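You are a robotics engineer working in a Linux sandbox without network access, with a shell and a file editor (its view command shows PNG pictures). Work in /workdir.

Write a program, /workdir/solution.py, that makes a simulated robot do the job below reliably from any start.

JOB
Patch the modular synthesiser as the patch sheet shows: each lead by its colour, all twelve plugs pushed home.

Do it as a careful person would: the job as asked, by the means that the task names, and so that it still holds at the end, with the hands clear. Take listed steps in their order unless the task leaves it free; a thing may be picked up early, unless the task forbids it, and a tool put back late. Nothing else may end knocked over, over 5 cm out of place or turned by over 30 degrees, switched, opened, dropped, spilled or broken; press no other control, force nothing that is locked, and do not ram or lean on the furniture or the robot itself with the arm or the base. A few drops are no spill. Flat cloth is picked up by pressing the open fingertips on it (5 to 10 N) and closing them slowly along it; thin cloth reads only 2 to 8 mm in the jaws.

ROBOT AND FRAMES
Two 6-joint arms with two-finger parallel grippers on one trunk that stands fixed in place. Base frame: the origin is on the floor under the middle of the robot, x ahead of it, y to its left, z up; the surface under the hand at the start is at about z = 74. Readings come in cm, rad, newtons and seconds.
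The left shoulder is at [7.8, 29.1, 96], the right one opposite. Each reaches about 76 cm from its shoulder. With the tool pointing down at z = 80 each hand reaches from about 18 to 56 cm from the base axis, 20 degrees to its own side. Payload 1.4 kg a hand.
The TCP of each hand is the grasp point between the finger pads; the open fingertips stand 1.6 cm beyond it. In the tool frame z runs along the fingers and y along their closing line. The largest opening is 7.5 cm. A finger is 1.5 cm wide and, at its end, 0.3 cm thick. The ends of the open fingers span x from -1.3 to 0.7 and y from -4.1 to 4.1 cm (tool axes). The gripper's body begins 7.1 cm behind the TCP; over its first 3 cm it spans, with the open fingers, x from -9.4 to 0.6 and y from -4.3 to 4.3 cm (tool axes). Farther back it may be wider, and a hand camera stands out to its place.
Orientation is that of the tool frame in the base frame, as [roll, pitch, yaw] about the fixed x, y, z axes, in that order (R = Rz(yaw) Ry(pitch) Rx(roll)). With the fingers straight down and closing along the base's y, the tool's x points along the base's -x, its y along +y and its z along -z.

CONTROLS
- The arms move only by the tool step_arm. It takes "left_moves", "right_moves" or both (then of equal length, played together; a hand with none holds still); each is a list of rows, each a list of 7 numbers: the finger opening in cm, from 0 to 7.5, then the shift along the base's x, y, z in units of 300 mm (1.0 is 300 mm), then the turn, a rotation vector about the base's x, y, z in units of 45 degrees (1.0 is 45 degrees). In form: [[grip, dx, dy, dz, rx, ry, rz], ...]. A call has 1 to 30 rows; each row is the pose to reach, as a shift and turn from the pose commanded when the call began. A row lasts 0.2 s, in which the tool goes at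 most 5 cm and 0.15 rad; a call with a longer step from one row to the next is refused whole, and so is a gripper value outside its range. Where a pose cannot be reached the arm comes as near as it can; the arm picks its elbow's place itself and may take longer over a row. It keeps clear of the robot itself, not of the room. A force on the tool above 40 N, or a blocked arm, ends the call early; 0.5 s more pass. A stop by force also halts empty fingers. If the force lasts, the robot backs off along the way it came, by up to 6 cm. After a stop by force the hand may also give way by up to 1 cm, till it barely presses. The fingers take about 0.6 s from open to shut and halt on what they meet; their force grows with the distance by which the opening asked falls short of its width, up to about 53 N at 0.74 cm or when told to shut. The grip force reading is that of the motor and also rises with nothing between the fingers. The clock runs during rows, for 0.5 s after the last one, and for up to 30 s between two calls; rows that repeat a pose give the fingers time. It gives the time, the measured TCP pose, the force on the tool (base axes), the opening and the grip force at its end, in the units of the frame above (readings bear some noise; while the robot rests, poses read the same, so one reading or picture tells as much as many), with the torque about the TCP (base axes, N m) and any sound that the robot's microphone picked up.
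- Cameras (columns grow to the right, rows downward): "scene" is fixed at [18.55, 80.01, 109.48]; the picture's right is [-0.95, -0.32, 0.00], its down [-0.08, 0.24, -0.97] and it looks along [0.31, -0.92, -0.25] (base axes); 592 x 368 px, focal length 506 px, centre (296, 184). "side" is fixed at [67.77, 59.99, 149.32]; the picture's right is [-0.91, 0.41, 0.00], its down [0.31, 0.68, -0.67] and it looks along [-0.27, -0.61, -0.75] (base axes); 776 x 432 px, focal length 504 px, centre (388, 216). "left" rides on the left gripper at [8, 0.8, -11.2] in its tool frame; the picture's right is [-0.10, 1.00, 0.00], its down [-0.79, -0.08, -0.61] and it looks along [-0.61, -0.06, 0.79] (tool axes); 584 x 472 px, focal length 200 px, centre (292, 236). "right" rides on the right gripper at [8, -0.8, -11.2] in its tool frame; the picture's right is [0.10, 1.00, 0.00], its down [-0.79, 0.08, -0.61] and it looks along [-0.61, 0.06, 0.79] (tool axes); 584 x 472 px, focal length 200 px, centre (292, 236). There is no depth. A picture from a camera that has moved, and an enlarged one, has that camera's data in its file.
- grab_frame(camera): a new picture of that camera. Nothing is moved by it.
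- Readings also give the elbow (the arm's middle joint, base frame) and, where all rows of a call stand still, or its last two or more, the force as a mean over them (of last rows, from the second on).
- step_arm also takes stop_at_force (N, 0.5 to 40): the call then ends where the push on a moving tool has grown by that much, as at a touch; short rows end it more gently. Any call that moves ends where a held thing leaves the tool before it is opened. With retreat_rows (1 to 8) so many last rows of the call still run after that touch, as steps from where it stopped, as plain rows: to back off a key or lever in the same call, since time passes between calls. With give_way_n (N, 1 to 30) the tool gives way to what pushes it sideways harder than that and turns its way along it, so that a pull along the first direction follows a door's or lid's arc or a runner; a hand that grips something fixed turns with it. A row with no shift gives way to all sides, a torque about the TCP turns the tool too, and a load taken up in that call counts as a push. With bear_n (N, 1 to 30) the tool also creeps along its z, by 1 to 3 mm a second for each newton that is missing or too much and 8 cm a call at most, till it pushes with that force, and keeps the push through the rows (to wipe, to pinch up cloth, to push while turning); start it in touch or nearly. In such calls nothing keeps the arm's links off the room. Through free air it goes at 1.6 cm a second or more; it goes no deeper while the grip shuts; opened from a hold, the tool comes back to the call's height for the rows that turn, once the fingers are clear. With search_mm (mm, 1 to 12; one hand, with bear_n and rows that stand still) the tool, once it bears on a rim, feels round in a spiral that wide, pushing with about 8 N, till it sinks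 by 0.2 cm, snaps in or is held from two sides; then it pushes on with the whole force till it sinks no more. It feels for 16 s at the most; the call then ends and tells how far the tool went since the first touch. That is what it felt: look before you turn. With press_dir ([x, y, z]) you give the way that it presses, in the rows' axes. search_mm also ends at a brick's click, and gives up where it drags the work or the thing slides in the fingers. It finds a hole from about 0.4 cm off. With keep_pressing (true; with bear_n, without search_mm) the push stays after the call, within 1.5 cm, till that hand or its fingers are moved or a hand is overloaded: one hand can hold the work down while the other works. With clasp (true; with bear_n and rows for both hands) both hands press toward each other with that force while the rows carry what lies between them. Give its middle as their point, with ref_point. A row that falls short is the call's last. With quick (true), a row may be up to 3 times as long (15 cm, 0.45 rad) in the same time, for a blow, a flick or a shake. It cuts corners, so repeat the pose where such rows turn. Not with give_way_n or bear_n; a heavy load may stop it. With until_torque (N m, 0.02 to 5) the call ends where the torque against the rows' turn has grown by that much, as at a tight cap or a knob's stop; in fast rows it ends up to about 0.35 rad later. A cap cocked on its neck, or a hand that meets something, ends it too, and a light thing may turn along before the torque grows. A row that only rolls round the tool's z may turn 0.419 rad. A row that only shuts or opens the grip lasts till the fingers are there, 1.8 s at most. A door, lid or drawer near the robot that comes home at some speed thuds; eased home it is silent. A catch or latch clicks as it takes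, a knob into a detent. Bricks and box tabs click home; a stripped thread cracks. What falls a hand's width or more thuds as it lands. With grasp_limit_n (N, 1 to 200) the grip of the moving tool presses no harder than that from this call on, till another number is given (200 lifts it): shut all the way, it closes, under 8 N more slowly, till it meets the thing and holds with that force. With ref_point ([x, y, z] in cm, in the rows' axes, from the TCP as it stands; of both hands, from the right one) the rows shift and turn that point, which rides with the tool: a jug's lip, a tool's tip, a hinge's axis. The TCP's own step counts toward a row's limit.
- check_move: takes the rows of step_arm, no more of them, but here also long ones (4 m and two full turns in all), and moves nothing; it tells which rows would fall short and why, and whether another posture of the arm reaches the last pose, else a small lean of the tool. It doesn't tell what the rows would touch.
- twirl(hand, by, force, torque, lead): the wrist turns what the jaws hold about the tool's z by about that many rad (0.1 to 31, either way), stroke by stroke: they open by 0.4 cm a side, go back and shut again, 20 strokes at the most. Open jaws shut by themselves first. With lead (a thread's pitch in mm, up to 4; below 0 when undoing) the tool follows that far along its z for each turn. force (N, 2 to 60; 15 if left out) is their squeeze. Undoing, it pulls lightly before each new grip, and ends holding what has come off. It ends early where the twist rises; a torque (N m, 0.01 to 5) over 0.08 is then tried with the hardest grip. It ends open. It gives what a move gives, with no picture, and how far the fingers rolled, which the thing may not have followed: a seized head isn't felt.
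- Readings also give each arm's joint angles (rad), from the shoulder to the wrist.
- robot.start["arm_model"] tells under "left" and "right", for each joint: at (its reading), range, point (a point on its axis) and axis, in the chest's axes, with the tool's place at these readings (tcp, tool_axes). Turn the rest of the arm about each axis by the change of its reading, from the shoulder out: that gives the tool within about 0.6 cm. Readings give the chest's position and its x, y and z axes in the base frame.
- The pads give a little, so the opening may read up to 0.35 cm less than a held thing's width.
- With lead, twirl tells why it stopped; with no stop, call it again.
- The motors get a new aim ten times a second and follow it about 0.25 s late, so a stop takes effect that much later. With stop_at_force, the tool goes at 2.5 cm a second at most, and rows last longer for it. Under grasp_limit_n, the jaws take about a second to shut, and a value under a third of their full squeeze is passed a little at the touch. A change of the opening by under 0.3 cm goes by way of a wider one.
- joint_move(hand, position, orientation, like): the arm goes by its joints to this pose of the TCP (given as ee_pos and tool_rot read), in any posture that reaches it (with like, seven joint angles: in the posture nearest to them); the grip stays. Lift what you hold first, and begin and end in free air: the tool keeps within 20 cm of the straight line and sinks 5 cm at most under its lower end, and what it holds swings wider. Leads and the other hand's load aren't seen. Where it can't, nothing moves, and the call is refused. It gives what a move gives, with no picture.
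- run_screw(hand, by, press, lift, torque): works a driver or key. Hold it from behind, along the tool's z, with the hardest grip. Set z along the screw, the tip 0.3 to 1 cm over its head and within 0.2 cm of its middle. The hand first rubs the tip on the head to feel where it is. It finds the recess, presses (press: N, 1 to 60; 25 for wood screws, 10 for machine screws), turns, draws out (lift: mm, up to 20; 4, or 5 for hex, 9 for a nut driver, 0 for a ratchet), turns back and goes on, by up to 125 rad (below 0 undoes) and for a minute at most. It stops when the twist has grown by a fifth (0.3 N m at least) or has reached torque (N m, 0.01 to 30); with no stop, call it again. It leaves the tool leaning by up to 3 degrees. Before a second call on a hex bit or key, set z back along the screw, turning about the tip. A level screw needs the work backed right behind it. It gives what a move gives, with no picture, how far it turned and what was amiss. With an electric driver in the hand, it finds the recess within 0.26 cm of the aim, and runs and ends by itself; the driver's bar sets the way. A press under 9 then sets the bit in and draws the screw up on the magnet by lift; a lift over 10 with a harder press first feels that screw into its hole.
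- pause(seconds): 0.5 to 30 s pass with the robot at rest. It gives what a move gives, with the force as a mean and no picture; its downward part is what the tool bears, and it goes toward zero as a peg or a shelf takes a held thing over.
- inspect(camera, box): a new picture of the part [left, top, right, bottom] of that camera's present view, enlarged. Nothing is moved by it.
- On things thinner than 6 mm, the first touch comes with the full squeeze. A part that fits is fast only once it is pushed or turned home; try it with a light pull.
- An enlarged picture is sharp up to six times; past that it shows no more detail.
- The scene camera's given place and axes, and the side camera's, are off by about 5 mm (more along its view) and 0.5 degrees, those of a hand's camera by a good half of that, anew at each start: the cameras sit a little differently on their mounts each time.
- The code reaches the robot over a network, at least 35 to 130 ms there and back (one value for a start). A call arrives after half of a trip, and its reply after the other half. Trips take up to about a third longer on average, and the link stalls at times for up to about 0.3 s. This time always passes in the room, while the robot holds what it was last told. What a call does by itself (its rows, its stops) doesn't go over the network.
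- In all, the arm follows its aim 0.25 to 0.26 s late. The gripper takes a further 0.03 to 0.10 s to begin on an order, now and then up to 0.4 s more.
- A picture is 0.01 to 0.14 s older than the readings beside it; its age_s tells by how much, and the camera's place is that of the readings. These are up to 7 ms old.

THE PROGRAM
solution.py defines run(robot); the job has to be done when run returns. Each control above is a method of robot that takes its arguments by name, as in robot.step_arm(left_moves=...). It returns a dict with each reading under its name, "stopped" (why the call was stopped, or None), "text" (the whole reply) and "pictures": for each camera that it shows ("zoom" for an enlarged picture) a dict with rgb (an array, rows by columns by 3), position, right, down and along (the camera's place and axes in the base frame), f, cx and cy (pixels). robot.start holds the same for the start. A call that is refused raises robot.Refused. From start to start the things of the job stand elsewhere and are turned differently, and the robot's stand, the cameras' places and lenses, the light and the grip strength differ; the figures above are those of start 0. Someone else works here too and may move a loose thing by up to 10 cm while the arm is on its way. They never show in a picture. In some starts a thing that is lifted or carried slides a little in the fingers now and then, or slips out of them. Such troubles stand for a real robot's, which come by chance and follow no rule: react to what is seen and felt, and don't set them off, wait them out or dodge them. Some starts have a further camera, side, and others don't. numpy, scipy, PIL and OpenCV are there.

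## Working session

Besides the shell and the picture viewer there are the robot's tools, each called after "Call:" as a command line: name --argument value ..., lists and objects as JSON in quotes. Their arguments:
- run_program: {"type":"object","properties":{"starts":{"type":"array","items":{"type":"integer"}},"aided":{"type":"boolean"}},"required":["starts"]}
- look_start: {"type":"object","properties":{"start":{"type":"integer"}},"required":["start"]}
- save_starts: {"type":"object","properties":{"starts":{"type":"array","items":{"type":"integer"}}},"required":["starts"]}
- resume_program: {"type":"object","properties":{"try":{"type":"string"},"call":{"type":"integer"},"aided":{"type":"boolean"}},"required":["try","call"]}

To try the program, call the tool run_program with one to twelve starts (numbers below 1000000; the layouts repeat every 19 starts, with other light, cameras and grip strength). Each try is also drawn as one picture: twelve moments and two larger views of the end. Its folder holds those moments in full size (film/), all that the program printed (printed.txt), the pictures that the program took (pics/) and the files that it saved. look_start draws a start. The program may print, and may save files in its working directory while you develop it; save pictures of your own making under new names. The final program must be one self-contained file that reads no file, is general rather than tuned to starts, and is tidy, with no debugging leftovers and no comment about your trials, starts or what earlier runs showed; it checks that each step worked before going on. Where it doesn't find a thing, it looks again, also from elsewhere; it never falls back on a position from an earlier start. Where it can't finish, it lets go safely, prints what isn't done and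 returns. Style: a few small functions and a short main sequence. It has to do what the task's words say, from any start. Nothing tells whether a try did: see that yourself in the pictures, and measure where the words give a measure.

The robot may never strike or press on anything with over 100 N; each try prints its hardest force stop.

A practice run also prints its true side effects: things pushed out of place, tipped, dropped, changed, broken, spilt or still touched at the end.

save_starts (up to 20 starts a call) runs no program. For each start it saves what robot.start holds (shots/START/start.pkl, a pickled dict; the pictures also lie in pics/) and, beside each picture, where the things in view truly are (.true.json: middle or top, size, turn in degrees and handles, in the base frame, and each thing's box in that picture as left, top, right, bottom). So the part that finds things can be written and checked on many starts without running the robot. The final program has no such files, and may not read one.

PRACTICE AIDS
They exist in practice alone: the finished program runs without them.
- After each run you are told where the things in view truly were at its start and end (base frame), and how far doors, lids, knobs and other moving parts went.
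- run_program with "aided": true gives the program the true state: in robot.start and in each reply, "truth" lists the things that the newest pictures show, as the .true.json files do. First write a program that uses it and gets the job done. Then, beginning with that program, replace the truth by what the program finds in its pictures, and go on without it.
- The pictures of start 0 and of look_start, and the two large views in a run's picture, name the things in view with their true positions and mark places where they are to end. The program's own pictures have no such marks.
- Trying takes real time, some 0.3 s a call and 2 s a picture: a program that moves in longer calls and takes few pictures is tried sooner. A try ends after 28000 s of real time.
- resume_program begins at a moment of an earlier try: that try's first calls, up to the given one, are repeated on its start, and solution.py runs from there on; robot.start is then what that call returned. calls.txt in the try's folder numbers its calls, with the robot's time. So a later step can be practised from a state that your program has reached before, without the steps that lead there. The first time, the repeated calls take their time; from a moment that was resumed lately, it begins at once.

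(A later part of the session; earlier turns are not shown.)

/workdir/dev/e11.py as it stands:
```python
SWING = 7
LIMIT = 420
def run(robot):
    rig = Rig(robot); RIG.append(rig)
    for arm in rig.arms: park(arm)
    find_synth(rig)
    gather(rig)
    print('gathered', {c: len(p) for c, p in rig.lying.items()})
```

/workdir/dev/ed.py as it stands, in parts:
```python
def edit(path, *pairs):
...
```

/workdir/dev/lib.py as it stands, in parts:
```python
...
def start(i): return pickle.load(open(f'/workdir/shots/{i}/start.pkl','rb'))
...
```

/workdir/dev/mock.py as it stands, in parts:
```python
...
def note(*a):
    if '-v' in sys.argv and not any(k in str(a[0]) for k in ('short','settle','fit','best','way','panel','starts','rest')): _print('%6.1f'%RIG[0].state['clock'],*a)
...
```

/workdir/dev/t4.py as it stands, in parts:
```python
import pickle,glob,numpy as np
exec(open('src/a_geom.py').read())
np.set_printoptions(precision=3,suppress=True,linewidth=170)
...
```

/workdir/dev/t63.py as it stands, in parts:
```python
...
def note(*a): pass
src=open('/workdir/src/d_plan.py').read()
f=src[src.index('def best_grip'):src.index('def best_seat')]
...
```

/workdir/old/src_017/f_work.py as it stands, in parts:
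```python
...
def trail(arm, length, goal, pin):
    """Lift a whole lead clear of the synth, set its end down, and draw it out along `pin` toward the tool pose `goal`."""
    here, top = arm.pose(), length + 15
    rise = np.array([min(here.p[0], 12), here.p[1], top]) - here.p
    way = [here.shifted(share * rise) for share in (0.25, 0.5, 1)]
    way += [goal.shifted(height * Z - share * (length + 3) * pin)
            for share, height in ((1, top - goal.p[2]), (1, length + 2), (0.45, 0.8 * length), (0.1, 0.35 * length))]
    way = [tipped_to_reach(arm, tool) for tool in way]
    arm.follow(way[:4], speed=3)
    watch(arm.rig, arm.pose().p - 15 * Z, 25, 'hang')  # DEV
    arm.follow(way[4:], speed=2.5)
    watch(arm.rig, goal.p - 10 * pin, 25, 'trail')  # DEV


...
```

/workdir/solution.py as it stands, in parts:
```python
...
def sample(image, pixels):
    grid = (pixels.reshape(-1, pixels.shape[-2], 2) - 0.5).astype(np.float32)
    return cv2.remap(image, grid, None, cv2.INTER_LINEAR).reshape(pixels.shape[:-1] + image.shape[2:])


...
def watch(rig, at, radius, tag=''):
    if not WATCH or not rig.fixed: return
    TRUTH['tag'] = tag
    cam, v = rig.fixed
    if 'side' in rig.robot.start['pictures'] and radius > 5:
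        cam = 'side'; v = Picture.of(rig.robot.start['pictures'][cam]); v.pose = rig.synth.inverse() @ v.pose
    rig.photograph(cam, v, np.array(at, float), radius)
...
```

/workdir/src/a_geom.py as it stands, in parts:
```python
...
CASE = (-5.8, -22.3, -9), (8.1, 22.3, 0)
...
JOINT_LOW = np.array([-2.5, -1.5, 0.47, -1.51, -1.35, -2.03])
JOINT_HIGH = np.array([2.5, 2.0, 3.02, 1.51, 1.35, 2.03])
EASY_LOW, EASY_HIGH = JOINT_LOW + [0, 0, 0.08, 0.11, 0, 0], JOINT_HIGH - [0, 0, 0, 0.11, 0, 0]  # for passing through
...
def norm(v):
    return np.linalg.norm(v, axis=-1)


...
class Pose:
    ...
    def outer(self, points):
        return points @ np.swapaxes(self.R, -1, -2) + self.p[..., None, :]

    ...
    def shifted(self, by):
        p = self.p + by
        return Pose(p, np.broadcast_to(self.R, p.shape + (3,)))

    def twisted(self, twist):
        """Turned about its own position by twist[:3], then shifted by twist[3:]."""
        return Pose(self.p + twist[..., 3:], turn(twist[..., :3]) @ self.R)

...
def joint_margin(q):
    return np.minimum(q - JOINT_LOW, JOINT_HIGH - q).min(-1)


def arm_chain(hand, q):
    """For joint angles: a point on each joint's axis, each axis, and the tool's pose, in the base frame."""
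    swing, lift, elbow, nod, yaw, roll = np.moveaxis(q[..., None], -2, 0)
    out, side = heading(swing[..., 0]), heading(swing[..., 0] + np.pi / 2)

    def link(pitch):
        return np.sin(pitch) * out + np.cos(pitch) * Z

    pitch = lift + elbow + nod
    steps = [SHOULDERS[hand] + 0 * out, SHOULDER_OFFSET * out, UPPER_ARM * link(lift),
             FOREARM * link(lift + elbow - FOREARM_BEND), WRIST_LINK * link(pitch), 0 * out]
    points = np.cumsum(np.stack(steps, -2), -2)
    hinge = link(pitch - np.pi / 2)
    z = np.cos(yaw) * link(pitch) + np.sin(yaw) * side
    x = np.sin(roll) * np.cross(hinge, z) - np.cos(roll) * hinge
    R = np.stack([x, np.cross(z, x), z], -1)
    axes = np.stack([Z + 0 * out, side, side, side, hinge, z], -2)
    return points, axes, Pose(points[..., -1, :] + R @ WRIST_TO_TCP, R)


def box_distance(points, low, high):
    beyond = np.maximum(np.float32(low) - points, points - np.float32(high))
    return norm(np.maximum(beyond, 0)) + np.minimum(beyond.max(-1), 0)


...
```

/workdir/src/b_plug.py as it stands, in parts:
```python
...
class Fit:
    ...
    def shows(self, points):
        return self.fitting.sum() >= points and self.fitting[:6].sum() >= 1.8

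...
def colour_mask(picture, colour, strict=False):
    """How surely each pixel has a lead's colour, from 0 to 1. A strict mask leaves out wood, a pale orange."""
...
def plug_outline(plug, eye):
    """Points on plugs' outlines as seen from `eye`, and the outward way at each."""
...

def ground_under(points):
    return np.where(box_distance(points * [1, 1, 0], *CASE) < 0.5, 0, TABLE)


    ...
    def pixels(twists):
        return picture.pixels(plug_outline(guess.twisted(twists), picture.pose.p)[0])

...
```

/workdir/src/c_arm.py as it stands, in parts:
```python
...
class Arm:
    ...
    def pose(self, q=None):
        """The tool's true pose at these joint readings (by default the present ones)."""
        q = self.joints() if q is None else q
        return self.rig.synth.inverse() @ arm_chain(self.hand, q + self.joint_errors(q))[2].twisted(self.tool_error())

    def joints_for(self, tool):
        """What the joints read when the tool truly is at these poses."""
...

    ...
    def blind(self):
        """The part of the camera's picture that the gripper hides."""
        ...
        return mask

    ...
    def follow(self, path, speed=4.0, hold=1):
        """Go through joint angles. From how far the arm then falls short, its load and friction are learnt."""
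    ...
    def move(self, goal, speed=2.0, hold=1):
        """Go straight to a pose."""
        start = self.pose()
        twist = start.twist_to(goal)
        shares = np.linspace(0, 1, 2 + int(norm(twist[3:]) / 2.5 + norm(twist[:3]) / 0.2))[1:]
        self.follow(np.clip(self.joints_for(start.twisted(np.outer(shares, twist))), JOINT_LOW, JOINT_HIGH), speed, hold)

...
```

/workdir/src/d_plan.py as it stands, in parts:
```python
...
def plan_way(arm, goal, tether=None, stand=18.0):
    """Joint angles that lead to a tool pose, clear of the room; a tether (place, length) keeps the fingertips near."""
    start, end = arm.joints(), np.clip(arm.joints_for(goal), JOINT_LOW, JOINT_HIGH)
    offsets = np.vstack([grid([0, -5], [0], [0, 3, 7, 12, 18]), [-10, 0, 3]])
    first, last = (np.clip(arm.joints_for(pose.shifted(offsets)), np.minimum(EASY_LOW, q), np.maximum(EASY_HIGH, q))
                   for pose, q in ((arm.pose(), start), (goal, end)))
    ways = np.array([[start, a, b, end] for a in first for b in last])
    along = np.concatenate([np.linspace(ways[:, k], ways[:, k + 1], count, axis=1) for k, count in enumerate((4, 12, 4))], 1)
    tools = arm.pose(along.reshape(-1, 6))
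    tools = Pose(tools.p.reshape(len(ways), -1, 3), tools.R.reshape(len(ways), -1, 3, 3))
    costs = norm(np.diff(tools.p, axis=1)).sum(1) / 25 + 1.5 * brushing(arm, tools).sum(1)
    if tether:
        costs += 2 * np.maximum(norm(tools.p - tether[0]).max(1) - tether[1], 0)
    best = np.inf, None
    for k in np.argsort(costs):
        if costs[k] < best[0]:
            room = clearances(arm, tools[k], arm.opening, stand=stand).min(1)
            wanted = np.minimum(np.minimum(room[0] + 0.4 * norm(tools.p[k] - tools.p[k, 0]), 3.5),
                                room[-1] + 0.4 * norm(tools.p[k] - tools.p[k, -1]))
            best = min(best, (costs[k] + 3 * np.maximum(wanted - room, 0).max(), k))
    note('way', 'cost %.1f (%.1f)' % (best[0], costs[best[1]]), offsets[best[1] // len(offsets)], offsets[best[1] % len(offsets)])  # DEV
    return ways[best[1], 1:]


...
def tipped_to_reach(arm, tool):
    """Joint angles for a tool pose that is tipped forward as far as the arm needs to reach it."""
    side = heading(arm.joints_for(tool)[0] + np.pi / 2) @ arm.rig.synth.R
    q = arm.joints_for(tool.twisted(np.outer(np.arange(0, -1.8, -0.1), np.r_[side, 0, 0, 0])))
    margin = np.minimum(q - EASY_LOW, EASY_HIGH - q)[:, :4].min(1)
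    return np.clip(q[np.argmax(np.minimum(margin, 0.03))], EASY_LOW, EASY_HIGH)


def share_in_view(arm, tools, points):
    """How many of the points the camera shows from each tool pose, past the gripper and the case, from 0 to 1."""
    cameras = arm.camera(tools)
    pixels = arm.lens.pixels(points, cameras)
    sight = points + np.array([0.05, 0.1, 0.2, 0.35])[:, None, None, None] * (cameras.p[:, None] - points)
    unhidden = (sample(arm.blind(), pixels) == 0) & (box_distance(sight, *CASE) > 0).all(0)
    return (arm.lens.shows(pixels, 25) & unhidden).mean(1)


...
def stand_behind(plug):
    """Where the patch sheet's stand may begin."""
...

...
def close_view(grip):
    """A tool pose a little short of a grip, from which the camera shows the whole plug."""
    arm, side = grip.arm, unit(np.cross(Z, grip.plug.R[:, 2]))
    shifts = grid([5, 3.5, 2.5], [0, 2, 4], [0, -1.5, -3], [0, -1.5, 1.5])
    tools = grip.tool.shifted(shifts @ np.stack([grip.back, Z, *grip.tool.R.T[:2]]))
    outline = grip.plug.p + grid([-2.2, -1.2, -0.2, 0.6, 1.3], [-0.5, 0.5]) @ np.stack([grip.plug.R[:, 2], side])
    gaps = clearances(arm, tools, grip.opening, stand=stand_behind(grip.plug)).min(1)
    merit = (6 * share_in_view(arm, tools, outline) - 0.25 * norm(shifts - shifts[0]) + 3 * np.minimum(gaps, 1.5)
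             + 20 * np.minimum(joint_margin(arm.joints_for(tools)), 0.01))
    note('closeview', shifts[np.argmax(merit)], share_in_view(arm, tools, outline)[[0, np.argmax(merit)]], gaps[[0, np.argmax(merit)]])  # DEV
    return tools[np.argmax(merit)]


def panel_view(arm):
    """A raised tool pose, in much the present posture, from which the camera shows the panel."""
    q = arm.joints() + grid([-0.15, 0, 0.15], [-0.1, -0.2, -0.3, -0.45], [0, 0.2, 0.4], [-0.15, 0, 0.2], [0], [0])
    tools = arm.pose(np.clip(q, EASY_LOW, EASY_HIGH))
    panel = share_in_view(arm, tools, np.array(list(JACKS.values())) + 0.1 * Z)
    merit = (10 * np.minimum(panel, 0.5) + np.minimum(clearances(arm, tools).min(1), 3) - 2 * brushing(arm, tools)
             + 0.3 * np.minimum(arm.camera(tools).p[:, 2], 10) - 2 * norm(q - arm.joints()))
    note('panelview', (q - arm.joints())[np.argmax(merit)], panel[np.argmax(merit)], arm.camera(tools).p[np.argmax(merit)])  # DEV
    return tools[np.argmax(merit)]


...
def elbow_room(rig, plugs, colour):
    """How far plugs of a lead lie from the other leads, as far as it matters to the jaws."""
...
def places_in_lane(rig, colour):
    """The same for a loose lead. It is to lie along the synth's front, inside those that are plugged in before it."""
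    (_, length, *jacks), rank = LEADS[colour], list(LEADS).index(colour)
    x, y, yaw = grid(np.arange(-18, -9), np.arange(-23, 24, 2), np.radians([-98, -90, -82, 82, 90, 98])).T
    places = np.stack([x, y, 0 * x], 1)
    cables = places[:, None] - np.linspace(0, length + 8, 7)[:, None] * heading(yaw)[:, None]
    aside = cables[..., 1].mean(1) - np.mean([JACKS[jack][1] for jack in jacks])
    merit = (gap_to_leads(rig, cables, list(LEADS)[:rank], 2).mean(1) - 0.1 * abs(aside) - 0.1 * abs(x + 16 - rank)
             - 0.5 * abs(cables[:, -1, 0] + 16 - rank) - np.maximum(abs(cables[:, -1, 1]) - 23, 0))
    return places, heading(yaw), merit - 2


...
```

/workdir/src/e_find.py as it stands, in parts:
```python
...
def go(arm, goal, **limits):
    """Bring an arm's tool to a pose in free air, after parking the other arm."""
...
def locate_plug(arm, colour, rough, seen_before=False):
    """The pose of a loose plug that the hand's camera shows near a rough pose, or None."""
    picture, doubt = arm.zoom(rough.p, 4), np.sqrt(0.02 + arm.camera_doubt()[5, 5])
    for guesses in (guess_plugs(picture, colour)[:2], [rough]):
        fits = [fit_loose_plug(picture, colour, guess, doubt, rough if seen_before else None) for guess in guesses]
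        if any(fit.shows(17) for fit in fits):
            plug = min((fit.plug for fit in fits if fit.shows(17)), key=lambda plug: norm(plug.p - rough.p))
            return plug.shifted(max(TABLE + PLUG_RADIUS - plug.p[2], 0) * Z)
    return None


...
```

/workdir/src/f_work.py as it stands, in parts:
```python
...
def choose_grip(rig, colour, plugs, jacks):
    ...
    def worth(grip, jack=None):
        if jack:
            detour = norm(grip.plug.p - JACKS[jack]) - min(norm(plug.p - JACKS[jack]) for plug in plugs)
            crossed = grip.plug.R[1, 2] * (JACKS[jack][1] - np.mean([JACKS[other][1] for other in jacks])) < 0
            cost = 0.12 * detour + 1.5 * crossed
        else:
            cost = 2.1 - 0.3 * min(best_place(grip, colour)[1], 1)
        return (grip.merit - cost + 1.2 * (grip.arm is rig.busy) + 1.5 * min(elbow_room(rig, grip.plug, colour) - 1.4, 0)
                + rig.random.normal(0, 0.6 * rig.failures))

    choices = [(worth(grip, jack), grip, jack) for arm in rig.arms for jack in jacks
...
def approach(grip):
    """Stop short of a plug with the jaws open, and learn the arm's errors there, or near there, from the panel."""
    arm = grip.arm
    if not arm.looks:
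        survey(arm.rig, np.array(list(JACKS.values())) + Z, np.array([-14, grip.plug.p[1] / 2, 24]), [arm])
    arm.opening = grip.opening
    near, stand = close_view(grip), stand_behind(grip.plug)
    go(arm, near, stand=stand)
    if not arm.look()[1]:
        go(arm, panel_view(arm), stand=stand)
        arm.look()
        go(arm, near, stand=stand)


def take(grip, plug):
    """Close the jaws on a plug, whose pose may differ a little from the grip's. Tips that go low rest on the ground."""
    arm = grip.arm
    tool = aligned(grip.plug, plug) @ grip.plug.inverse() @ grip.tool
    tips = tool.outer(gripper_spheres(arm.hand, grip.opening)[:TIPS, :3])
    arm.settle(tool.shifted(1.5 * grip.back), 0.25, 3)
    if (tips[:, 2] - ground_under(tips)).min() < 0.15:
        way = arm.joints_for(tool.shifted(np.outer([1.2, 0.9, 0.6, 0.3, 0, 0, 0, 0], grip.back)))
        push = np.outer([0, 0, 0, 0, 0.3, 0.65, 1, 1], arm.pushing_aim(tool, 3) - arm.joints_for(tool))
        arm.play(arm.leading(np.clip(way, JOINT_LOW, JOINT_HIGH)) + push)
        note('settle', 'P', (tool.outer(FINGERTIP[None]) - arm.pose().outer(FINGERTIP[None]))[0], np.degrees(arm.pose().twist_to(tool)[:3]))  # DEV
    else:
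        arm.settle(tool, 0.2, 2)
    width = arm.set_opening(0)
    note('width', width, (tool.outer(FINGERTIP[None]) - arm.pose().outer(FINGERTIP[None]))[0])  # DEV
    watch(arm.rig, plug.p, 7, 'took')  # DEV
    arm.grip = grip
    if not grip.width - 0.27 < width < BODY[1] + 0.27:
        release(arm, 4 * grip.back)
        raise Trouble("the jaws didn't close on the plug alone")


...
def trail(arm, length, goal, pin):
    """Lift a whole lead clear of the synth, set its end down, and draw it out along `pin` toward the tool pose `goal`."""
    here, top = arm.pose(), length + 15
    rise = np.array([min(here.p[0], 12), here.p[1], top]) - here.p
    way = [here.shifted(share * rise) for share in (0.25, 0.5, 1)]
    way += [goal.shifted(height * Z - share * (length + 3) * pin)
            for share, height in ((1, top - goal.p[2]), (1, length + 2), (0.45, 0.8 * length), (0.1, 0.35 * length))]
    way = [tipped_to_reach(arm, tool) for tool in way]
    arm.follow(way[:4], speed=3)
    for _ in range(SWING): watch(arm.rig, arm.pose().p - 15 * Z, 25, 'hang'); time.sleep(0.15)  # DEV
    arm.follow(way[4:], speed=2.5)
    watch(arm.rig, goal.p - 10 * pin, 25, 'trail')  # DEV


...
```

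```bash
cd /workdir && grep -n "np.clip(.*_LOW" src/*.py | cut -c1-170; cat > /tmp/e.py <<'EOF'
exec(open('/workdir/dev/ed.py').read())
edit('a_geom.py', ("def arm_chain(", '''def limited(q, low=JOINT_LOW, high=JOINT_HIGH):
    """Joint angles cut to their ranges. An arm that is too straight bends without turning away."""
    return np.clip(q + np.maximum(low[2] - q[..., 2:3], 0) * [0, -0.49, 1, -0.51, 0, 0], low, high)


def arm_chain('''))
edit('c_arm.py', ("np.clip(self.joints_for(start.twisted(np.outer(shares, twist))), JOINT_LOW, JOINT_HIGH)", "limited(self.joints_for(start.twisted(np.outer(shares, twist))))"))
edit('d_plan.py', ("np.clip(arm.joints_for(goal), JOINT_LOW, JOINT_HIGH)", "limited(arm.joints_for(goal))"),
 ("(np.clip(arm.joints_for(pose.shifted(offsets)),", "(limited(arm.joints_for(pose.shifted(offsets)),"),
 ("return np.clip(q[np.argmax(np.minimum(margin, 0.03))], EASY_LOW, EASY_HIGH)", "return limited(q[np.argmax(np.minimum(margin, 0.03))], EASY_LOW, EASY_HIGH)"),
 ("arm.pose(np.clip(q, EASY_LOW, EASY_HIGH))", "arm.pose(limited(q, EASY_LOW, EASY_HIGH))"),
 ("""    sight = points + np.array([0.05, 0.1, 0.2, 0.35])[:, None, None, None] * (cameras.p[:, None] - points)
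    unhidden = (sample(arm.blind(), pixels) == 0) & (box_distance(sight, *CASE) > 0).all(0)
    return (arm.lens.shows(pixels, 25) & unhidden).mean(1)
""", """    sight = cameras.p[:, None] - points
    at_panel_height = points + sight * np.clip(-points[:, 2:] / np.maximum(sight[..., 2:], 0.1), 0, 1)
    past_case = (points[:, 2] > 0) | (box_distance(at_panel_height, *CASE) > 0.2)
    return (arm.lens.shows(pixels, 25) & (sample(arm.blind(), pixels) == 0) & past_case).mean(1)
"""),
 ('''    """A tool pose a little short of a grip, from which the camera shows the whole plug."""''',
  '''    """A tool pose a little short of a grip, from which the camera shows most of the plug; and how much that is."""'''),
 ("""    merit = (6 * share_in_view(arm, tools, outline) - 0.25 * norm(shifts - shifts[0]) + 3 * np.minimum(gaps, 1.5)
             + 20 * np.minimum(joint_margin(arm.joints_for(tools)), 0.01))
    note('closeview', shifts[np.argmax(merit)], share_in_view(arm, tools, outline)[[0, np.argmax(merit)]], gaps[[0, np.argmax(merit)]])  # DEV
    return tools[np.argmax(merit)]
""", """    shown, margin = share_in_view(arm, tools, outline), joint_margin(arm.joints_for(tools))
    best = np.argmax(6 * shown - 0.25 * norm(shifts - shifts[0]) + 3 * np.minimum(gaps, 1.5) + 20 * np.minimum(margin, 0.01))
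    return tools[best], shown[best]
"""),
 ("0.5 * abs(cables[:, -1, 0] + 16 - rank)", "0.5 * abs(cables[:, -1, 0] + 13 - rank / 2)"))
edit('b_plug.py', ("def ground_under(", '''def stands_out(picture, colour, plug):
    """Whether the colour ends at a plug's outline, as it doesn't on a box of that colour."""
    points, outward = plug_outline(plug, picture.pose.p)
    return sample(colour_mask(picture, colour, strict=True), picture.pixels(points + 0.45 * outward)).mean() < 0.18


def ground_under('''))
edit('e_find.py', ("""        if any(fit.shows(17) for fit in fits):
            plug = min((fit.plug for fit in fits if fit.shows(17)), key=lambda plug: norm(plug.p - rough.p))
""", """        plugs = [fit.plug for fit in fits if fit.shows(17) and stands_out(picture, colour, fit.plug)]
        if plugs:
            plug = min(plugs, key=lambda plug: norm(plug.p - rough.p))
"""))
edit('f_work.py', ("np.clip(way, JOINT_LOW, JOINT_HIGH)", "limited(way)"),
 ("near, stand = close_view(grip), stand_behind(grip.plug)", "near, stand = close_view(grip)[0], stand_behind(grip.plug)"),
 ("""        return (grip.merit - cost + 1.2 * (grip.arm is rig.busy) + 1.5 * min(elbow_room(rig, grip.plug, colour) - 1.4, 0)
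                + rig.random.normal(0, 0.6 * rig.failures))
""", """        cost += 1.5 * max(1.4 - elbow_room(rig, grip.plug, colour), 0) + 6 * max(0.9 - close_view(grip)[1], 0)
        return grip.merit - cost + 1.2 * (grip.arm is rig.busy) + rig.random.normal(0, 0.6 * rig.failures)
"""),
 ("arm.follow(way[:4], speed=3)", "arm.follow(way[:4], speed=3, hold=10)"),
 ("    for _ in range(SWING): watch(arm.rig, arm.pose().p - 15 * Z, 25, 'hang'); time.sleep(0.15)  # DEV\n", "    watch(arm.rig, arm.pose().p - 15 * Z, 25, 'hang')  # DEV\n"),
 ("    go(arm, near, stand=stand)\n    if not", "    note('closeview', close_view(grip)[1])  # DEV\n    go(arm, near, stand=stand)\n    if not"))
EOF
python3 /tmp/e.py && sed -i '/^SWING/d' dev/e11.py && bash dev/b.sh dev/x.py && python3 dev/undef.py solution.py;  python3 dev/mock.py 0 7 2>&1 | grep -v COLLISION | tail; grep -n "np.clip(.*_LOW" src/*.py | cut -c1-170; bash dev/b.sh dev/x.py
```

```text
src/c_arm.py:215:        self.follow(np.clip(self.joints_for(start.twisted(np.outer(shares, twist))), JOINT_LOW, JOINT_HIGH), speed, hold)
src/d_plan.py:40:    start, end = arm.joints(), np.clip(arm.joints_for(goal), JOINT_LOW, JOINT_HIGH)
src/d_plan.py:42:    first, last = (np.clip(arm.joints_for(pose.shifted(offsets)), np.minimum(EASY_LOW, q), np.maximum(EASY_HIGH, q))
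src/d_plan.py:73:    return np.clip(q[np.argmax(np.minimum(margin, 0.03))], EASY_LOW, EASY_HIGH)
src/d_plan.py:205:    tools = arm.pose(np.clip(q, EASY_LOW, EASY_HIGH))
src/f_work.py:50:        arm.play(arm.leading(np.clip(way, JOINT_LOW, JOINT_HIGH)) + push)
undefined set() unused {'__getitem__', '__matmul__', '__init__', '_', 'run', 'SWING'}
#### layout 0
563 All twelve plugs are home.
cpu 27 clock 563
#### layout 7
513 All twelve plugs are home.
cpu 20 clock 513
```

Call:
run_program --starts '[95,96,97,98,99,100,101,102,103,104,105,106]' --aided true

```text
start 95: the program ran to its end; ended at 1258 s after 899 calls; force stops 1, the hardest at 40 N; side effects: none; picture: runs/020_start95/film.png
truly, at the start (base frame, cm): red patch lead middle [33.1, 4.4, 74.3]; red plug middle [33.0, 17.6, 74.6], turned 1.0 degrees; red plug middle [33.1, -8.8, 74.6], turned 180.0 degrees; yellow patch lead middle [36.3, -0.7, 74.3]; yellow plug middle [37.4, 15.4, 74.6], turned 176.0 degrees; yellow plug middle [35.4, -16.9, 74.6], turned -3.0 degrees; blue patch lead middle [39.9, 3.8, 74.3]; blue plug middle [39.6, 22.0, 74.6], turned -179.0 degrees; blue plug middle [40.4, -14.4, 74.6], turned 2.0 degrees; green patch lead middle [70.3, 8.0, 74.3]; green plug middle [70.2, 22.2, 74.6], turned 0.0 degrees; green plug middle [70.2, -6.2, 74.6], turned 180.0 degrees; purple patch lead middle [44.5, 6.1, 74.3]; purple plug middle [44.9, 25.3, 74.6], turned 177.0 degrees; purple plug middle [44.1, -13.0, 74.6], turned 0.0 degrees; orange patch lead middle [65.2, 2.6, 74.3]
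truly, at the end (base frame, cm): red patch lead middle [58.1, 22.8, 83.6]; red plug middle [53.8, 23.8, 80.0], turned 28.0 degrees; red plug middle [53.8, 20.2, 80.0], turned 179.0 degrees; yellow patch lead middle [55.3, 18.5, 85.5]; yellow plug middle [50.3, 25.5, 80.1], turned 10.0 degrees; yellow plug middle [53.9, 13.2, 80.0], turned 130.0 degrees; blue patch lead middle [51.7, 8.6, 81.9]; blue plug middle [53.8, 16.8, 80.0], turned 73.0 degrees; blue plug middle [54.1, -0.7, 80.0], turned 166.0 degrees; green patch lead middle [53.6, 1.2, 85.8]; green plug middle [50.7, -2.5, 80.0], turned -58.0 degrees; green plug middle [50.6, 4.5, 80.0], turned -87.0 degrees; purple patch lead middle [51.5, 1.9, 88.9]; purple plug middle [50.5, 11.5, 80.0], turned 33.0 degrees; purple plug middle [50.8, -9.5, 80.1], turned -163.0 degrees; orange patch lead middle [54.9, -7.5, 87.0]
42 orange: the jaws didn't close on the plug alone
73 orange: the jaws didn't close on the plug alone
112 orange: the jaws didn't close on the plug alone
138 orange: the left arm was held up on its way
145 green: the left arm was held up on its way
223 orange: the jaws didn't close on the plug alone
253 orange: the jaws didn't close on the plug alone
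777 blue: the left arm was held up on its way
818 blue: the left arm was held up on its way
870 blue: the jaws didn't close on the plug alone
893 blue: the blue plug isn't where it was seen
1013 green: the jaws didn't close on the plug alone
1258 All twelve plugs are home.

start 96: the program ran to its end; ended at 875 s after 627 calls; force stops 1, the hardest at 40 N; side effects: none; picture: runs/020_start96/film.png
truly, at the start (base frame, cm): red patch lead middle [32.8, -8.7, 74.3]; red plug middle [32.3, 4.4, 74.6], turned 2.0 degrees; red plug middle [33.2, -21.9, 74.6], turned -178.0 degrees; yellow patch lead middle [36.4, -3.0, 74.3]; yellow plug middle [35.8, 13.2, 74.6], turned -178.0 degrees; yellow plug middle [37.2, -19.2, 74.6], turned 3.0 degrees; blue patch lead middle [40.3, -4.1, 74.3]; blue plug middle [40.4, 14.1, 74.6], turned 180.0 degrees; blue plug middle [40.4, -22.3, 74.6], turned 0.0 degrees; green patch lead middle [70.9, 2.2, 74.3]; green plug middle [70.3, 16.4, 74.6], turned 2.0 degrees; green plug middle [71.2, -12.0, 74.6], turned -179.0 degrees; purple patch lead middle [43.3, -4.7, 74.3]; purple plug middle [43.3, 14.5, 74.6], turned 179.0 degrees; purple plug middle [43.3, -23.9, 74.6], turned 1.0 degrees; orange patch lead middle [68.3, -7.5, 74.3]
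truly, at the end (base frame, cm): red patch lead middle [53.3, 9.3, 87.0]; red plug middle [52.5, 12.7, 80.0], turned 9.0 degrees; red plug middle [52.9, 9.1, 80.1], turned 137.0 degrees; yellow patch lead middle [52.7, 7.5, 88.3]; yellow plug middle [48.9, 14.0, 80.0], turned 8.0 degrees; yellow plug middle [53.7, 2.2, 80.0], turned 106.0 degrees; blue patch lead middle [55.0, -2.1, 88.9]; blue plug middle [53.3, 5.7, 80.0], turned 78.0 degrees; blue plug middle [55.3, -11.7, 80.0], turned -177.0 degrees; green patch lead middle [53.1, -10.3, 87.8]; green plug middle [51.3, -6.9, 80.1], turned -1.0 degrees; green plug middle [52.1, -13.8, 80.1], turned 169.0 degrees; purple patch lead middle [52.7, -9.5, 88.9]; purple plug middle [50.6, 0.1, 80.0], turned 52.0 degrees; purple plug middle [52.9, -20.8, 80.0], turned -169.0 degrees; orange patch lead middle [56.9, -17.6, 87.1]
683 green: the green plug isn't where it was seen
804 purple: the right arm was held up on its way
875 All twelve plugs are home.

start 97: the program ran to its end; ended at 1301 s after 951 calls; force stops 0; side effects: sy purple a on the floor; sy purple b on the floor; sy green a is still touched; sy green lead is still touched; picture: runs/020_start97/film.png
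truly, at the start (base frame, cm): red patch lead middle [33.9, 19.8, 74.3]; red plug middle [24.5, 29.1, 74.6], turned 46.0 degrees; red plug middle [43.2, 10.5, 74.6], turned -135.0 degrees; yellow patch lead middle [32.3, 27.0, 74.3]; yellow plug middle [21.1, 38.7, 74.6], turned -136.0 degrees; yellow plug middle [43.6, 15.4, 74.6], turned 44.0 degrees; blue patch lead middle [34.9, 29.1, 74.3]; blue plug middle [22.1, 42.1, 74.6], turned -135.0 degrees; blue plug middle [47.9, 16.3, 74.6], turned 45.0 degrees; green patch lead middle [54.6, 51.8, 74.3]; green plug middle [44.6, 61.8, 74.6], turned 45.0 degrees; green plug middle [64.6, 41.7, 74.6], turned -135.0 degrees; purple patch lead middle [37.5, 30.8, 74.3]; purple plug middle [23.9, 44.4, 74.6], turned -136.0 degrees; purple plug middle [51.1, 17.3, 74.6], turned 46.0 degrees; orange patch lead middle [54.0, 48.2, 74.3]
truly, at the end (base frame, cm): red patch lead middle [34.6, 33.6, 85.1]; red plug middle [29.7, 33.3, 80.0], turned 87.0 degrees; red plug middle [33.0, 32.2, 80.0], turned -154.0 degrees; yellow patch lead middle [32.8, 22.1, 75.2]; yellow plug middle [40.2, 24.6, 79.8], turned 13.0 degrees; yellow plug middle [29.9, 18.3, 62.0], turned 90.0 degrees; blue patch lead middle [46.5, 24.7, 82.9]; blue plug middle [36.3, 31.0, 80.0], turned 62.0 degrees; blue plug middle [52.9, 25.4, 80.0], turned 84.0 degrees; green patch lead middle [45.0, 21.6, 80.5]; green plug middle [46.7, 22.8, 83.0], turned -54.0 degrees; green plug middle [49.8, 16.5, 74.6], turned -117.0 degrees; purple patch lead middle [32.9, 14.6, 0.4]; purple plug middle [38.5, 7.3, 0.7], turned 156.0 degrees; purple plug middle [24.7, 3.0, 0.9], turned -80.0 degrees; orange patch lead middle [57.6, 23.7, 87.3]
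210 orange: the plug has turned in the jaws
223 orange: the orange plug isn't where it was seen
558 blue: the blue plug isn't where it was seen
577 blue: the blue plug isn't where it was seen
598 blue: the blue plug isn't where it was seen
749 green: the jaws didn't close on the plug alone
783 green: the jaws didn't close on the plug alone
794 green: the green plug can't be gripped where it lies
846 green: the jaws didn't close on the plug alone
879 purple: the right arm was held up on its way
953 purple: no loose purple plug is in view
977 purple: no loose purple plug is in view
1013 purple: no loose purple plug is in view
1031 purple: no loose purple plug is in view
1068 yellow: no loose yellow plug is in view
1090 yellow: the yellow plug isn't where it was seen
1162 yellow: the jaws didn't close on the plug alone
1180 yellow: no loose yellow plug is in view
1203 green: the jaws didn't close on the plug alone

start 98: the program ran to its end; ended at 696 s after 511 calls; force stops 0; side effects: none; picture: runs/020_start98/film.png
truly, at the start (base frame, cm): red patch lead middle [28.6, -10.2, 74.3]; red plug middle [28.5, 3.0, 74.6], turned 0.0 degrees; red plug middle [28.5, -23.4, 74.6], turned 180.0 degrees; yellow patch lead middle [31.3, -6.5, 74.3]; yellow plug middle [30.7, 9.7, 74.6], turned -178.0 degrees; yellow plug middle [32.1, -22.7, 74.6], turned 3.0 degrees; blue patch lead middle [35.3, -9.1, 74.3]; blue plug middle [35.4, 9.1, 74.6], turned 180.0 degrees; blue plug middle [35.4, -27.3, 74.6], turned 0.0 degrees; green patch lead middle [66.3, -11.9, 74.3]; green plug middle [66.7, 2.3, 74.6], turned -2.0 degrees; green plug middle [65.7, -26.1, 74.6], turned 178.0 degrees; purple patch lead middle [40.8, -11.1, 74.3]; purple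 plug middle [41.8, 8.1, 74.6], turned 176.0 degrees; purple plug middle [39.9, -30.3, 74.6], turned -2.0 degrees; orange patch lead middle [62.6, -5.6, 74.3]
truly, at the end (base frame, cm): red patch lead middle [50.8, 6.1, 87.0]; red plug middle [50.4, 9.6, 80.0], turned 9.0 degrees; red plug middle [50.4, 6.1, 80.0], turned 114.0 degrees; yellow patch lead middle [50.0, 4.4, 88.3]; yellow plug middle [46.9, 11.3, 80.0], turned -5.0 degrees; yellow plug middle [50.4, -0.9, 80.0], turned 125.0 degrees; blue patch lead middle [51.0, -6.9, 89.0]; blue plug middle [50.4, 2.6, 80.0], turned -7.0 degrees; blue plug middle [50.5, -14.9, 80.0], turned 125.0 degrees; green patch lead middle [48.5, -13.7, 87.7]; green plug middle [47.1, -9.7, 80.0], turned -59.0 degrees; green plug middle [47.1, -16.7, 80.0], turned -157.0 degrees; purple patch lead middle [48.0, -12.4, 89.0]; purple plug middle [47.0, -2.7, 80.1], turned 39.0 degrees; purple plug middle [47.2, -23.7, 80.1], turned -172.0 degrees; orange patch lead middle [50.2, -20.4, 87.5]
696 All twelve plugs are home.

start 99: the program ran to its end; ended at 703 s after 495 calls; force stops 0; side effects: none; picture: runs/020_start99/film.png
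truly, at the start (base frame, cm): red patch lead middle [28.0, -1.0, 74.3]; red plug middle [28.3, 12.2, 74.6], turned -1.0 degrees; red plug middle [27.5, -14.2, 74.6], turned 178.0 degrees; yellow patch lead middle [31.7, 7.8, 74.3]; yellow plug middle [31.2, 24.0, 74.6], turned -179.0 degrees; yellow plug middle [32.2, -8.4, 74.6], turned 2.0 degrees; blue patch lead middle [33.9, -0.2, 74.3]; blue plug middle [35.1, 17.9, 74.6], turned 176.0 degrees; blue plug middle [32.8, -18.4, 74.6], turned -3.0 degrees; green patch lead middle [66.5, -6.4, 74.3]; green plug middle [65.7, 7.8, 74.6], turned 3.0 degrees; green plug middle [67.2, -20.6, 74.6], turned -177.0 degrees; purple patch lead middle [37.2, -1.8, 74.3]; purple plug middle [38.5, 17.3, 74.6], turned 175.0 degrees; purple plug middle [36.0, -21.0, 74.6], turned -3.0 degrees; orange patch lead middle [62.3, 0.9, 74.3]
truly, at the end (base frame, cm): red patch lead middle [50.6, 13.5, 86.9]; red plug middle [50.0, 17.1, 80.0], turned -1.0 degrees; red plug middle [50.2, 13.5, 80.0], turned 136.0 degrees; yellow patch lead middle [49.6, 11.8, 88.3]; yellow plug middle [46.5, 18.7, 80.0], turned -5.0 degrees; yellow plug middle [50.5, 6.6, 80.0], turned 111.0 degrees; blue patch lead middle [51.3, 2.2, 88.9]; blue plug middle [50.4, 10.1, 80.0], turned 77.0 degrees; blue plug middle [51.2, -7.4, 80.0], turned 173.0 degrees; green patch lead middle [44.7, -6.2, 84.4]; green plug middle [47.6, -2.3, 80.0], turned -82.0 degrees; green plug middle [47.9, -9.3, 80.1], turned -103.0 degrees; purple patch lead middle [48.7, -4.9, 88.8]; purple plug middle [47.2, 4.7, 80.0], turned 60.0 degrees; purple plug middle [48.3, -16.3, 80.0], turned -177.0 degrees; orange patch lead middle [51.2, -12.0, 87.4]
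702 All twelve plugs are home.

start 100: the program ran to its end; ended at 722 s after 529 calls; force stops 0; side effects: none; picture: runs/020_start100/film.png
truly, at the start (base frame, cm): red patch lead middle [33.0, -2.0, 74.3]; red plug middle [33.1, 11.2, 74.6], turned 0.0 degrees; red plug middle [32.8, -15.2, 74.6], turned 179.0 degrees; yellow patch lead middle [36.0, 1.4, 74.3]; yellow plug middle [35.9, 17.6, 74.6], turned -179.0 degrees; yellow plug middle [36.4, -14.8, 74.6], turned 1.0 degrees; blue patch lead middle [38.6, -4.7, 74.3]; blue plug middle [39.7, 13.5, 74.6], turned 176.0 degrees; blue plug middle [37.7, -22.9, 74.6], turned -3.0 degrees; green patch lead middle [65.1, -11.6, 74.5]; green plug middle [60.8, 1.9, 74.6], turned 16.0 degrees; green plug middle [67.9, -25.5, 74.6], turned -171.0 degrees; purple patch lead middle [42.8, -7.5, 74.3]; purple plug middle [42.7, 11.7, 74.6], turned 179.0 degrees; purple plug middle [42.9, -26.7, 74.6], turned 1.0 degrees; orange patch lead middle [65.0, 3.0, 74.3]
truly, at the end (base frame, cm): red patch lead middle [52.2, 11.0, 87.3]; red plug middle [51.8, 14.0, 80.0], turned 2.0 degrees; red plug middle [51.9, 10.5, 80.0], turned 123.0 degrees; yellow patch lead middle [51.3, 8.8, 88.3]; yellow plug middle [48.4, 15.7, 80.0], turned 1.0 degrees; yellow plug middle [51.9, 3.5, 80.0], turned 105.0 degrees; blue patch lead middle [52.5, -1.0, 88.9]; blue plug middle [51.9, 7.0, 80.0], turned 73.0 degrees; blue plug middle [52.1, -10.5, 80.0], turned 169.0 degrees; green patch lead middle [48.9, -9.0, 87.9]; green plug middle [48.6, -5.3, 80.0], turned -84.0 degrees; green plug middle [48.7, -12.4, 80.1], turned -79.0 degrees; purple patch lead middle [49.6, -7.9, 88.9]; purple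 plug middle [48.5, 1.7, 80.0], turned 13.0 degrees; purple plug middle [48.8, -19.3, 80.0], turned -147.0 degrees; orange patch lead middle [52.4, -15.2, 87.5]
90 green: the green plug isn't where it was seen
722 All twelve plugs are home.

start 101: the program ran to its end; ended at 734 s after 537 calls; force stops 0; side effects: none; picture: runs/020_start101/film.png
truly, at the start (base frame, cm): red patch lead middle [33.9, -13.9, 74.3]; red plug middle [33.7, -0.7, 74.6], turned 1.0 degrees; red plug middle [33.9, -27.1, 74.6], turned 180.0 degrees; yellow patch lead middle [37.3, -7.0, 74.3]; yellow plug middle [37.4, 9.2, 74.6], turned 180.0 degrees; yellow plug middle [37.4, -23.2, 74.6], turned 0.0 degrees; blue patch lead middle [40.3, -9.1, 74.3]; blue plug middle [40.4, 9.1, 74.6], turned 180.0 degrees; blue plug middle [40.4, -27.3, 74.6], turned 0.0 degrees; green patch lead middle [72.3, -17.6, 74.3]; green plug middle [71.4, -3.4, 74.6], turned 4.0 degrees; green plug middle [72.9, -31.8, 74.6], turned -177.0 degrees; purple patch lead middle [43.3, -9.7, 74.3]; purple plug middle [43.3, 9.5, 74.6], turned 179.0 degrees; purple plug middle [43.3, -28.9, 74.6], turned 1.0 degrees; orange patch lead middle [67.9, -11.2, 74.3]
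truly, at the end (base frame, cm): red patch lead middle [55.5, 5.1, 87.3]; red plug middle [54.8, 6.1, 80.0], turned 55.0 degrees; red plug middle [54.5, 2.6, 80.0], turned 161.0 degrees; yellow patch lead middle [53.7, 1.1, 88.4]; yellow plug middle [51.6, 8.1, 80.0], turned -6.0 degrees; yellow plug middle [53.9, -4.4, 80.0], turned 126.0 degrees; blue patch lead middle [54.0, -8.9, 88.9]; blue plug middle [54.2, -0.9, 80.0], turned 62.0 degrees; blue plug middle [52.7, -18.3, 80.0], turned 164.0 degrees; green patch lead middle [49.3, -16.5, 86.3]; green plug middle [49.8, -12.8, 80.0], turned 98.0 degrees; green plug middle [49.2, -19.8, 80.1], turned 70.0 degrees; purple patch lead middle [51.5, -17.2, 88.5]; purple plug middle [50.4, -5.8, 80.0], turned 6.0 degrees; purple plug middle [48.6, -26.8, 80.1], turned 98.0 degrees; orange patch lead middle [53.0, -21.9, 87.0]
180 orange: the jaws didn't close on the plug alone
734 All twelve plugs are home.

start 102: the program ran to its end; ended at 589 s after 434 calls; force stops 0; side effects: none; picture: runs/020_start102/film.png
truly, at the start (base frame, cm): red patch lead middle [30.1, 25.6, 74.3]; red plug middle [20.8, 35.0, 74.6], turned 45.0 degrees; red plug middle [39.3, 16.2, 74.6], turned -136.0 degrees; yellow patch lead middle [31.3, 28.5, 74.3]; yellow plug middle [19.9, 40.0, 74.6], turned -135.0 degrees; yellow plug middle [42.8, 17.1, 74.6], turned 45.0 degrees; blue patch lead middle [34.9, 29.2, 74.3]; blue plug middle [22.1, 42.1, 74.6], turned -135.0 degrees; blue plug middle [47.9, 16.3, 74.6], turned 45.0 degrees; green patch lead middle [61.8, 45.6, 74.3]; green plug middle [52.0, 55.8, 74.6], turned 44.0 degrees; green plug middle [71.6, 35.3, 74.6], turned -137.0 degrees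; purple patch lead middle [38.9, 31.3, 74.3]; purple plug middle [25.6, 45.2, 74.6], turned -137.0 degrees; purple plug middle [52.3, 17.5, 74.6], turned 45.0 degrees; orange patch lead middle [50.1, 53.4, 74.3]
truly, at the end (base frame, cm): red patch lead middle [35.5, 52.0, 86.9]; red plug middle [32.6, 53.6, 80.0], turned 77.0 degrees; red plug middle [35.0, 51.0, 80.0], turned 177.0 degrees; yellow patch lead middle [36.5, 49.6, 87.8]; yellow plug middle [28.9, 52.6, 80.0], turned 9.0 degrees; yellow plug middle [39.7, 45.8, 80.0], turned -86.0 degrees; blue patch lead middle [44.3, 42.3, 89.0]; blue plug middle [37.3, 48.4, 80.0], turned 52.0 degrees; blue plug middle [49.0, 35.4, 80.1], turned -170.0 degrees; green patch lead middle [47.1, 34.5, 87.5]; green plug middle [43.0, 37.0, 80.0], turned 30.0 degrees; green plug middle [47.6, 31.8, 80.0], turned -168.0 degrees; purple patch lead middle [46.6, 35.1, 88.9]; purple plug middle [38.3, 42.2, 80.0], turned 40.0 degrees; purple plug middle [52.4, 26.6, 80.0], turned -168.0 degrees; orange patch lead middle [53.6, 29.7, 86.7]
589 All twelve plugs are home.

start 103: the program ran to its end; ended at 697 s after 510 calls; force stops 0; side effects: none; picture: runs/020_start103/film.png
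truly, at the start (base frame, cm): red patch lead middle [34.4, -4.2, 74.3]; red plug middle [34.5, 9.0, 74.6], turned 0.0 degrees; red plug middle [34.2, -17.4, 74.6], turned 179.0 degrees; yellow patch lead middle [37.3, -7.0, 74.3]; yellow plug middle [37.4, 9.2, 74.6], turned 180.0 degrees; yellow plug middle [37.4, -23.2, 74.6], turned 0.0 degrees; blue patch lead middle [40.3, -9.1, 74.3]; blue plug middle [40.4, 9.1, 74.6], turned 180.0 degrees; blue plug middle [40.4, -27.3, 74.6], turned 0.0 degrees; green patch lead middle [71.8, -5.8, 74.3]; green plug middle [72.5, 8.3, 74.6], turned -3.0 degrees; green plug middle [70.9, -20.0, 74.6], turned 176.0 degrees; purple patch lead middle [43.3, -9.7, 74.3]; purple plug middle [43.3, 9.5, 74.6], turned 179.0 degrees; purple plug middle [43.3, -28.9, 74.6], turned 1.0 degrees; orange patch lead middle [69.0, -13.4, 74.3]
truly, at the end (base frame, cm): red patch lead middle [53.7, 4.4, 87.4]; red plug middle [53.3, 5.6, 80.0], turned 26.0 degrees; red plug middle [53.1, 2.1, 80.0], turned 163.0 degrees; yellow patch lead middle [52.8, 0.4, 88.2]; yellow plug middle [50.0, 7.5, 80.0], turned -10.0 degrees; yellow plug middle [52.8, -4.9, 80.0], turned 114.0 degrees; blue patch lead middle [53.1, -10.8, 89.0]; blue plug middle [53.0, -1.4, 80.0], turned 2.0 degrees; blue plug middle [52.2, -18.9, 80.1], turned 108.0 degrees; green patch lead middle [49.0, -18.0, 87.7]; green plug middle [49.0, -13.5, 80.0], turned 43.0 degrees; green plug middle [48.7, -20.5, 80.1], turned 82.0 degrees; purple patch lead middle [49.8, -16.2, 88.9]; purple plug middle [49.3, -6.5, 80.1], turned 32.0 degrees; purple plug middle [48.4, -27.5, 80.1], turned -170.0 degrees; orange patch lead middle [53.3, -23.1, 86.9]
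93 green: the jaws didn't close on the plug alone
697 All twelve plugs are home.

start 104: the program ran to its end; ended at 746 s after 530 calls; force stops 0; side effects: none; picture: runs/020_start104/film.png
truly, at the start (base frame, cm): red patch lead middle [33.5, -11.8, 74.3]; red plug middle [34.0, 1.4, 74.6], turned -2.0 degrees; red plug middle [32.8, -25.0, 74.6], turned 177.0 degrees; yellow patch lead middle [36.5, -0.2, 74.3]; yellow plug middle [36.3, 16.0, 74.6], turned -179.0 degrees; yellow plug middle [36.9, -16.4, 74.6], turned 2.0 degrees; blue patch lead middle [40.3, -4.1, 74.3]; blue plug middle [40.4, 14.1, 74.6], turned 180.0 degrees; blue plug middle [40.4, -22.3, 74.6], turned 0.0 degrees; green patch lead middle [69.7, -12.5, 74.3]; green plug middle [69.6, 1.7, 74.6], turned 1.0 degrees; green plug middle [69.7, -26.7, 74.6], turned 180.0 degrees; purple patch lead middle [44.3, -3.1, 74.3]; purple plug middle [45.1, 16.1, 74.6], turned 176.0 degrees; purple plug middle [43.6, -22.2, 74.6], turned -1.0 degrees; orange patch lead middle [67.3, -1.3, 74.3]
truly, at the end (base frame, cm): red patch lead middle [54.4, 9.5, 86.8]; red plug middle [53.6, 13.1, 80.0], turned 12.0 degrees; red plug middle [53.8, 9.6, 80.0], turned 124.0 degrees; yellow patch lead middle [53.4, 7.9, 88.3]; yellow plug middle [50.0, 14.7, 80.0], turned 0.0 degrees; yellow plug middle [54.2, 2.6, 80.0], turned 112.0 degrees; blue patch lead middle [55.3, -1.7, 88.9]; blue plug middle [54.0, 6.1, 80.0], turned 85.0 degrees; blue plug middle [55.1, -11.3, 80.0], turned 176.0 degrees; green patch lead middle [53.0, -9.8, 87.7]; green plug middle [51.3, -6.3, 80.0], turned -105.0 degrees; green plug middle [51.8, -13.3, 80.1], turned -100.0 degrees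; purple patch lead middle [52.6, -9.0, 88.9]; purple plug middle [50.9, 0.7, 80.1], turned 54.0 degrees; purple plug middle [52.2, -20.3, 80.0], turned -180.0 degrees; orange patch lead middle [55.9, -15.9, 87.4]
746 All twelve plugs are home.

start 105: the program ran to its end; ended at 753 s after 540 calls; force stops 0; side effects: none; picture: runs/020_start105/film.png
truly, at the start (base frame, cm): red patch lead middle [33.9, 9.6, 74.3]; red plug middle [33.7, 22.8, 74.6], turned 1.0 degrees; red plug middle [33.9, -3.6, 74.6], turned 180.0 degrees; yellow patch lead middle [37.3, 8.0, 74.3]; yellow plug middle [37.4, 24.2, 74.6], turned 180.0 degrees; yellow plug middle [37.4, -8.2, 74.6], turned 0.0 degrees; blue patch lead middle [40.3, 5.9, 74.3]; blue plug middle [40.4, 24.1, 74.6], turned 180.0 degrees; blue plug middle [40.4, -12.3, 74.6], turned 0.0 degrees; green patch lead middle [74.5, 11.8, 74.3]; green plug middle [76.0, 25.9, 74.6], turned -6.0 degrees; green plug middle [72.9, -2.3, 74.6], turned 173.0 degrees; purple patch lead middle [43.3, 5.3, 74.3]; purple plug middle [43.3, 24.5, 74.6], turned 179.0 degrees; purple plug middle [43.3, -13.9, 74.6], turned 1.0 degrees; orange patch lead middle [66.4, 3.6, 74.3]
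truly, at the end (base frame, cm): red patch lead middle [55.9, 19.4, 87.4]; red plug middle [55.4, 20.4, 80.0], turned 34.0 degrees; red plug middle [55.0, 16.8, 80.0], turned 169.0 degrees; yellow patch lead middle [54.3, 15.3, 88.4]; yellow plug middle [52.1, 22.4, 80.0], turned -13.0 degrees; yellow plug middle [54.4, 9.9, 80.1], turned 134.0 degrees; blue patch lead middle [54.6, 5.4, 88.9]; blue plug middle [54.7, 13.4, 80.0], turned 51.0 degrees; blue plug middle [53.1, -4.1, 80.0], turned 167.0 degrees; green patch lead middle [50.9, -2.8, 87.8]; green plug middle [50.2, 1.5, 80.0], turned -70.0 degrees; green plug middle [49.6, -5.5, 80.0], turned -129.0 degrees; purple patch lead middle [50.9, -2.5, 89.0]; purple plug middle [50.9, 8.4, 80.0], turned -7.0 degrees; purple plug middle [49.0, -12.5, 80.0], turned 129.0 degrees; orange patch lead middle [53.8, -8.1, 87.0]
501 blue: the jaws didn't close on the plug alone
753 All twelve plugs are home.

start 106: the program ran to its end; ended at 696 s after 515 calls; force stops 0; side effects: none; picture: runs/020_start106/film.png
truly, at the start (base frame, cm): red patch lead middle [32.5, -15.3, 74.3]; red plug middle [32.4, -2.1, 74.6], turned 0.0 degrees; red plug middle [32.4, -28.5, 74.6], turned 180.0 degrees; yellow patch lead middle [34.8, -10.8, 74.3]; yellow plug middle [34.0, 5.4, 74.6], turned -177.0 degrees; yellow plug middle [34.4, -26.9, 74.6], turned -7.0 degrees; blue patch lead middle [37.8, -17.2, 74.3]; blue plug middle [39.5, 0.9, 74.6], turned 174.0 degrees; blue plug middle [36.2, -35.4, 74.6], turned -8.0 degrees; green patch lead middle [70.3, -12.0, 74.3]; green plug middle [70.2, 2.2, 74.6], turned 0.0 degrees; green plug middle [70.2, -26.2, 74.6], turned 180.0 degrees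; purple patch lead middle [41.9, -11.4, 74.3]; purple plug middle [42.2, 7.8, 74.6], turned 178.0 degrees; purple plug middle [41.7, -30.6, 74.6], turned 0.0 degrees; orange patch lead middle [67.3, -14.1, 74.3]
truly, at the end (base frame, cm): red patch lead middle [56.4, -2.0, 87.3]; red plug middle [56.0, -1.2, 80.0], turned 54.0 degrees; red plug middle [55.6, -4.7, 80.0], turned 168.0 degrees; yellow patch lead middle [55.0, -4.8, 88.4]; yellow plug middle [52.8, 0.9, 80.0], turned 36.0 degrees; yellow plug middle [54.9, -11.7, 80.0], turned 178.0 degrees; blue patch lead middle [55.7, -16.8, 88.7]; blue plug middle [55.2, -8.2, 80.0], turned 72.0 degrees; blue plug middle [53.3, -25.6, 80.0], turned 156.0 degrees; green patch lead middle [49.3, -20.2, 84.8]; green plug middle [50.5, -20.0, 80.0], turned 10.0 degrees; green plug middle [49.7, -26.9, 80.1], turned -176.0 degrees; purple patch lead middle [50.9, -21.6, 85.0]; purple plug middle [51.3, -13.0, 80.1], turned 38.0 degrees; purple plug middle [48.9, -33.9, 80.0], turned 172.0 degrees; orange patch lead middle [54.4, -29.9, 86.8]
696 All twelve plugs are home.
```

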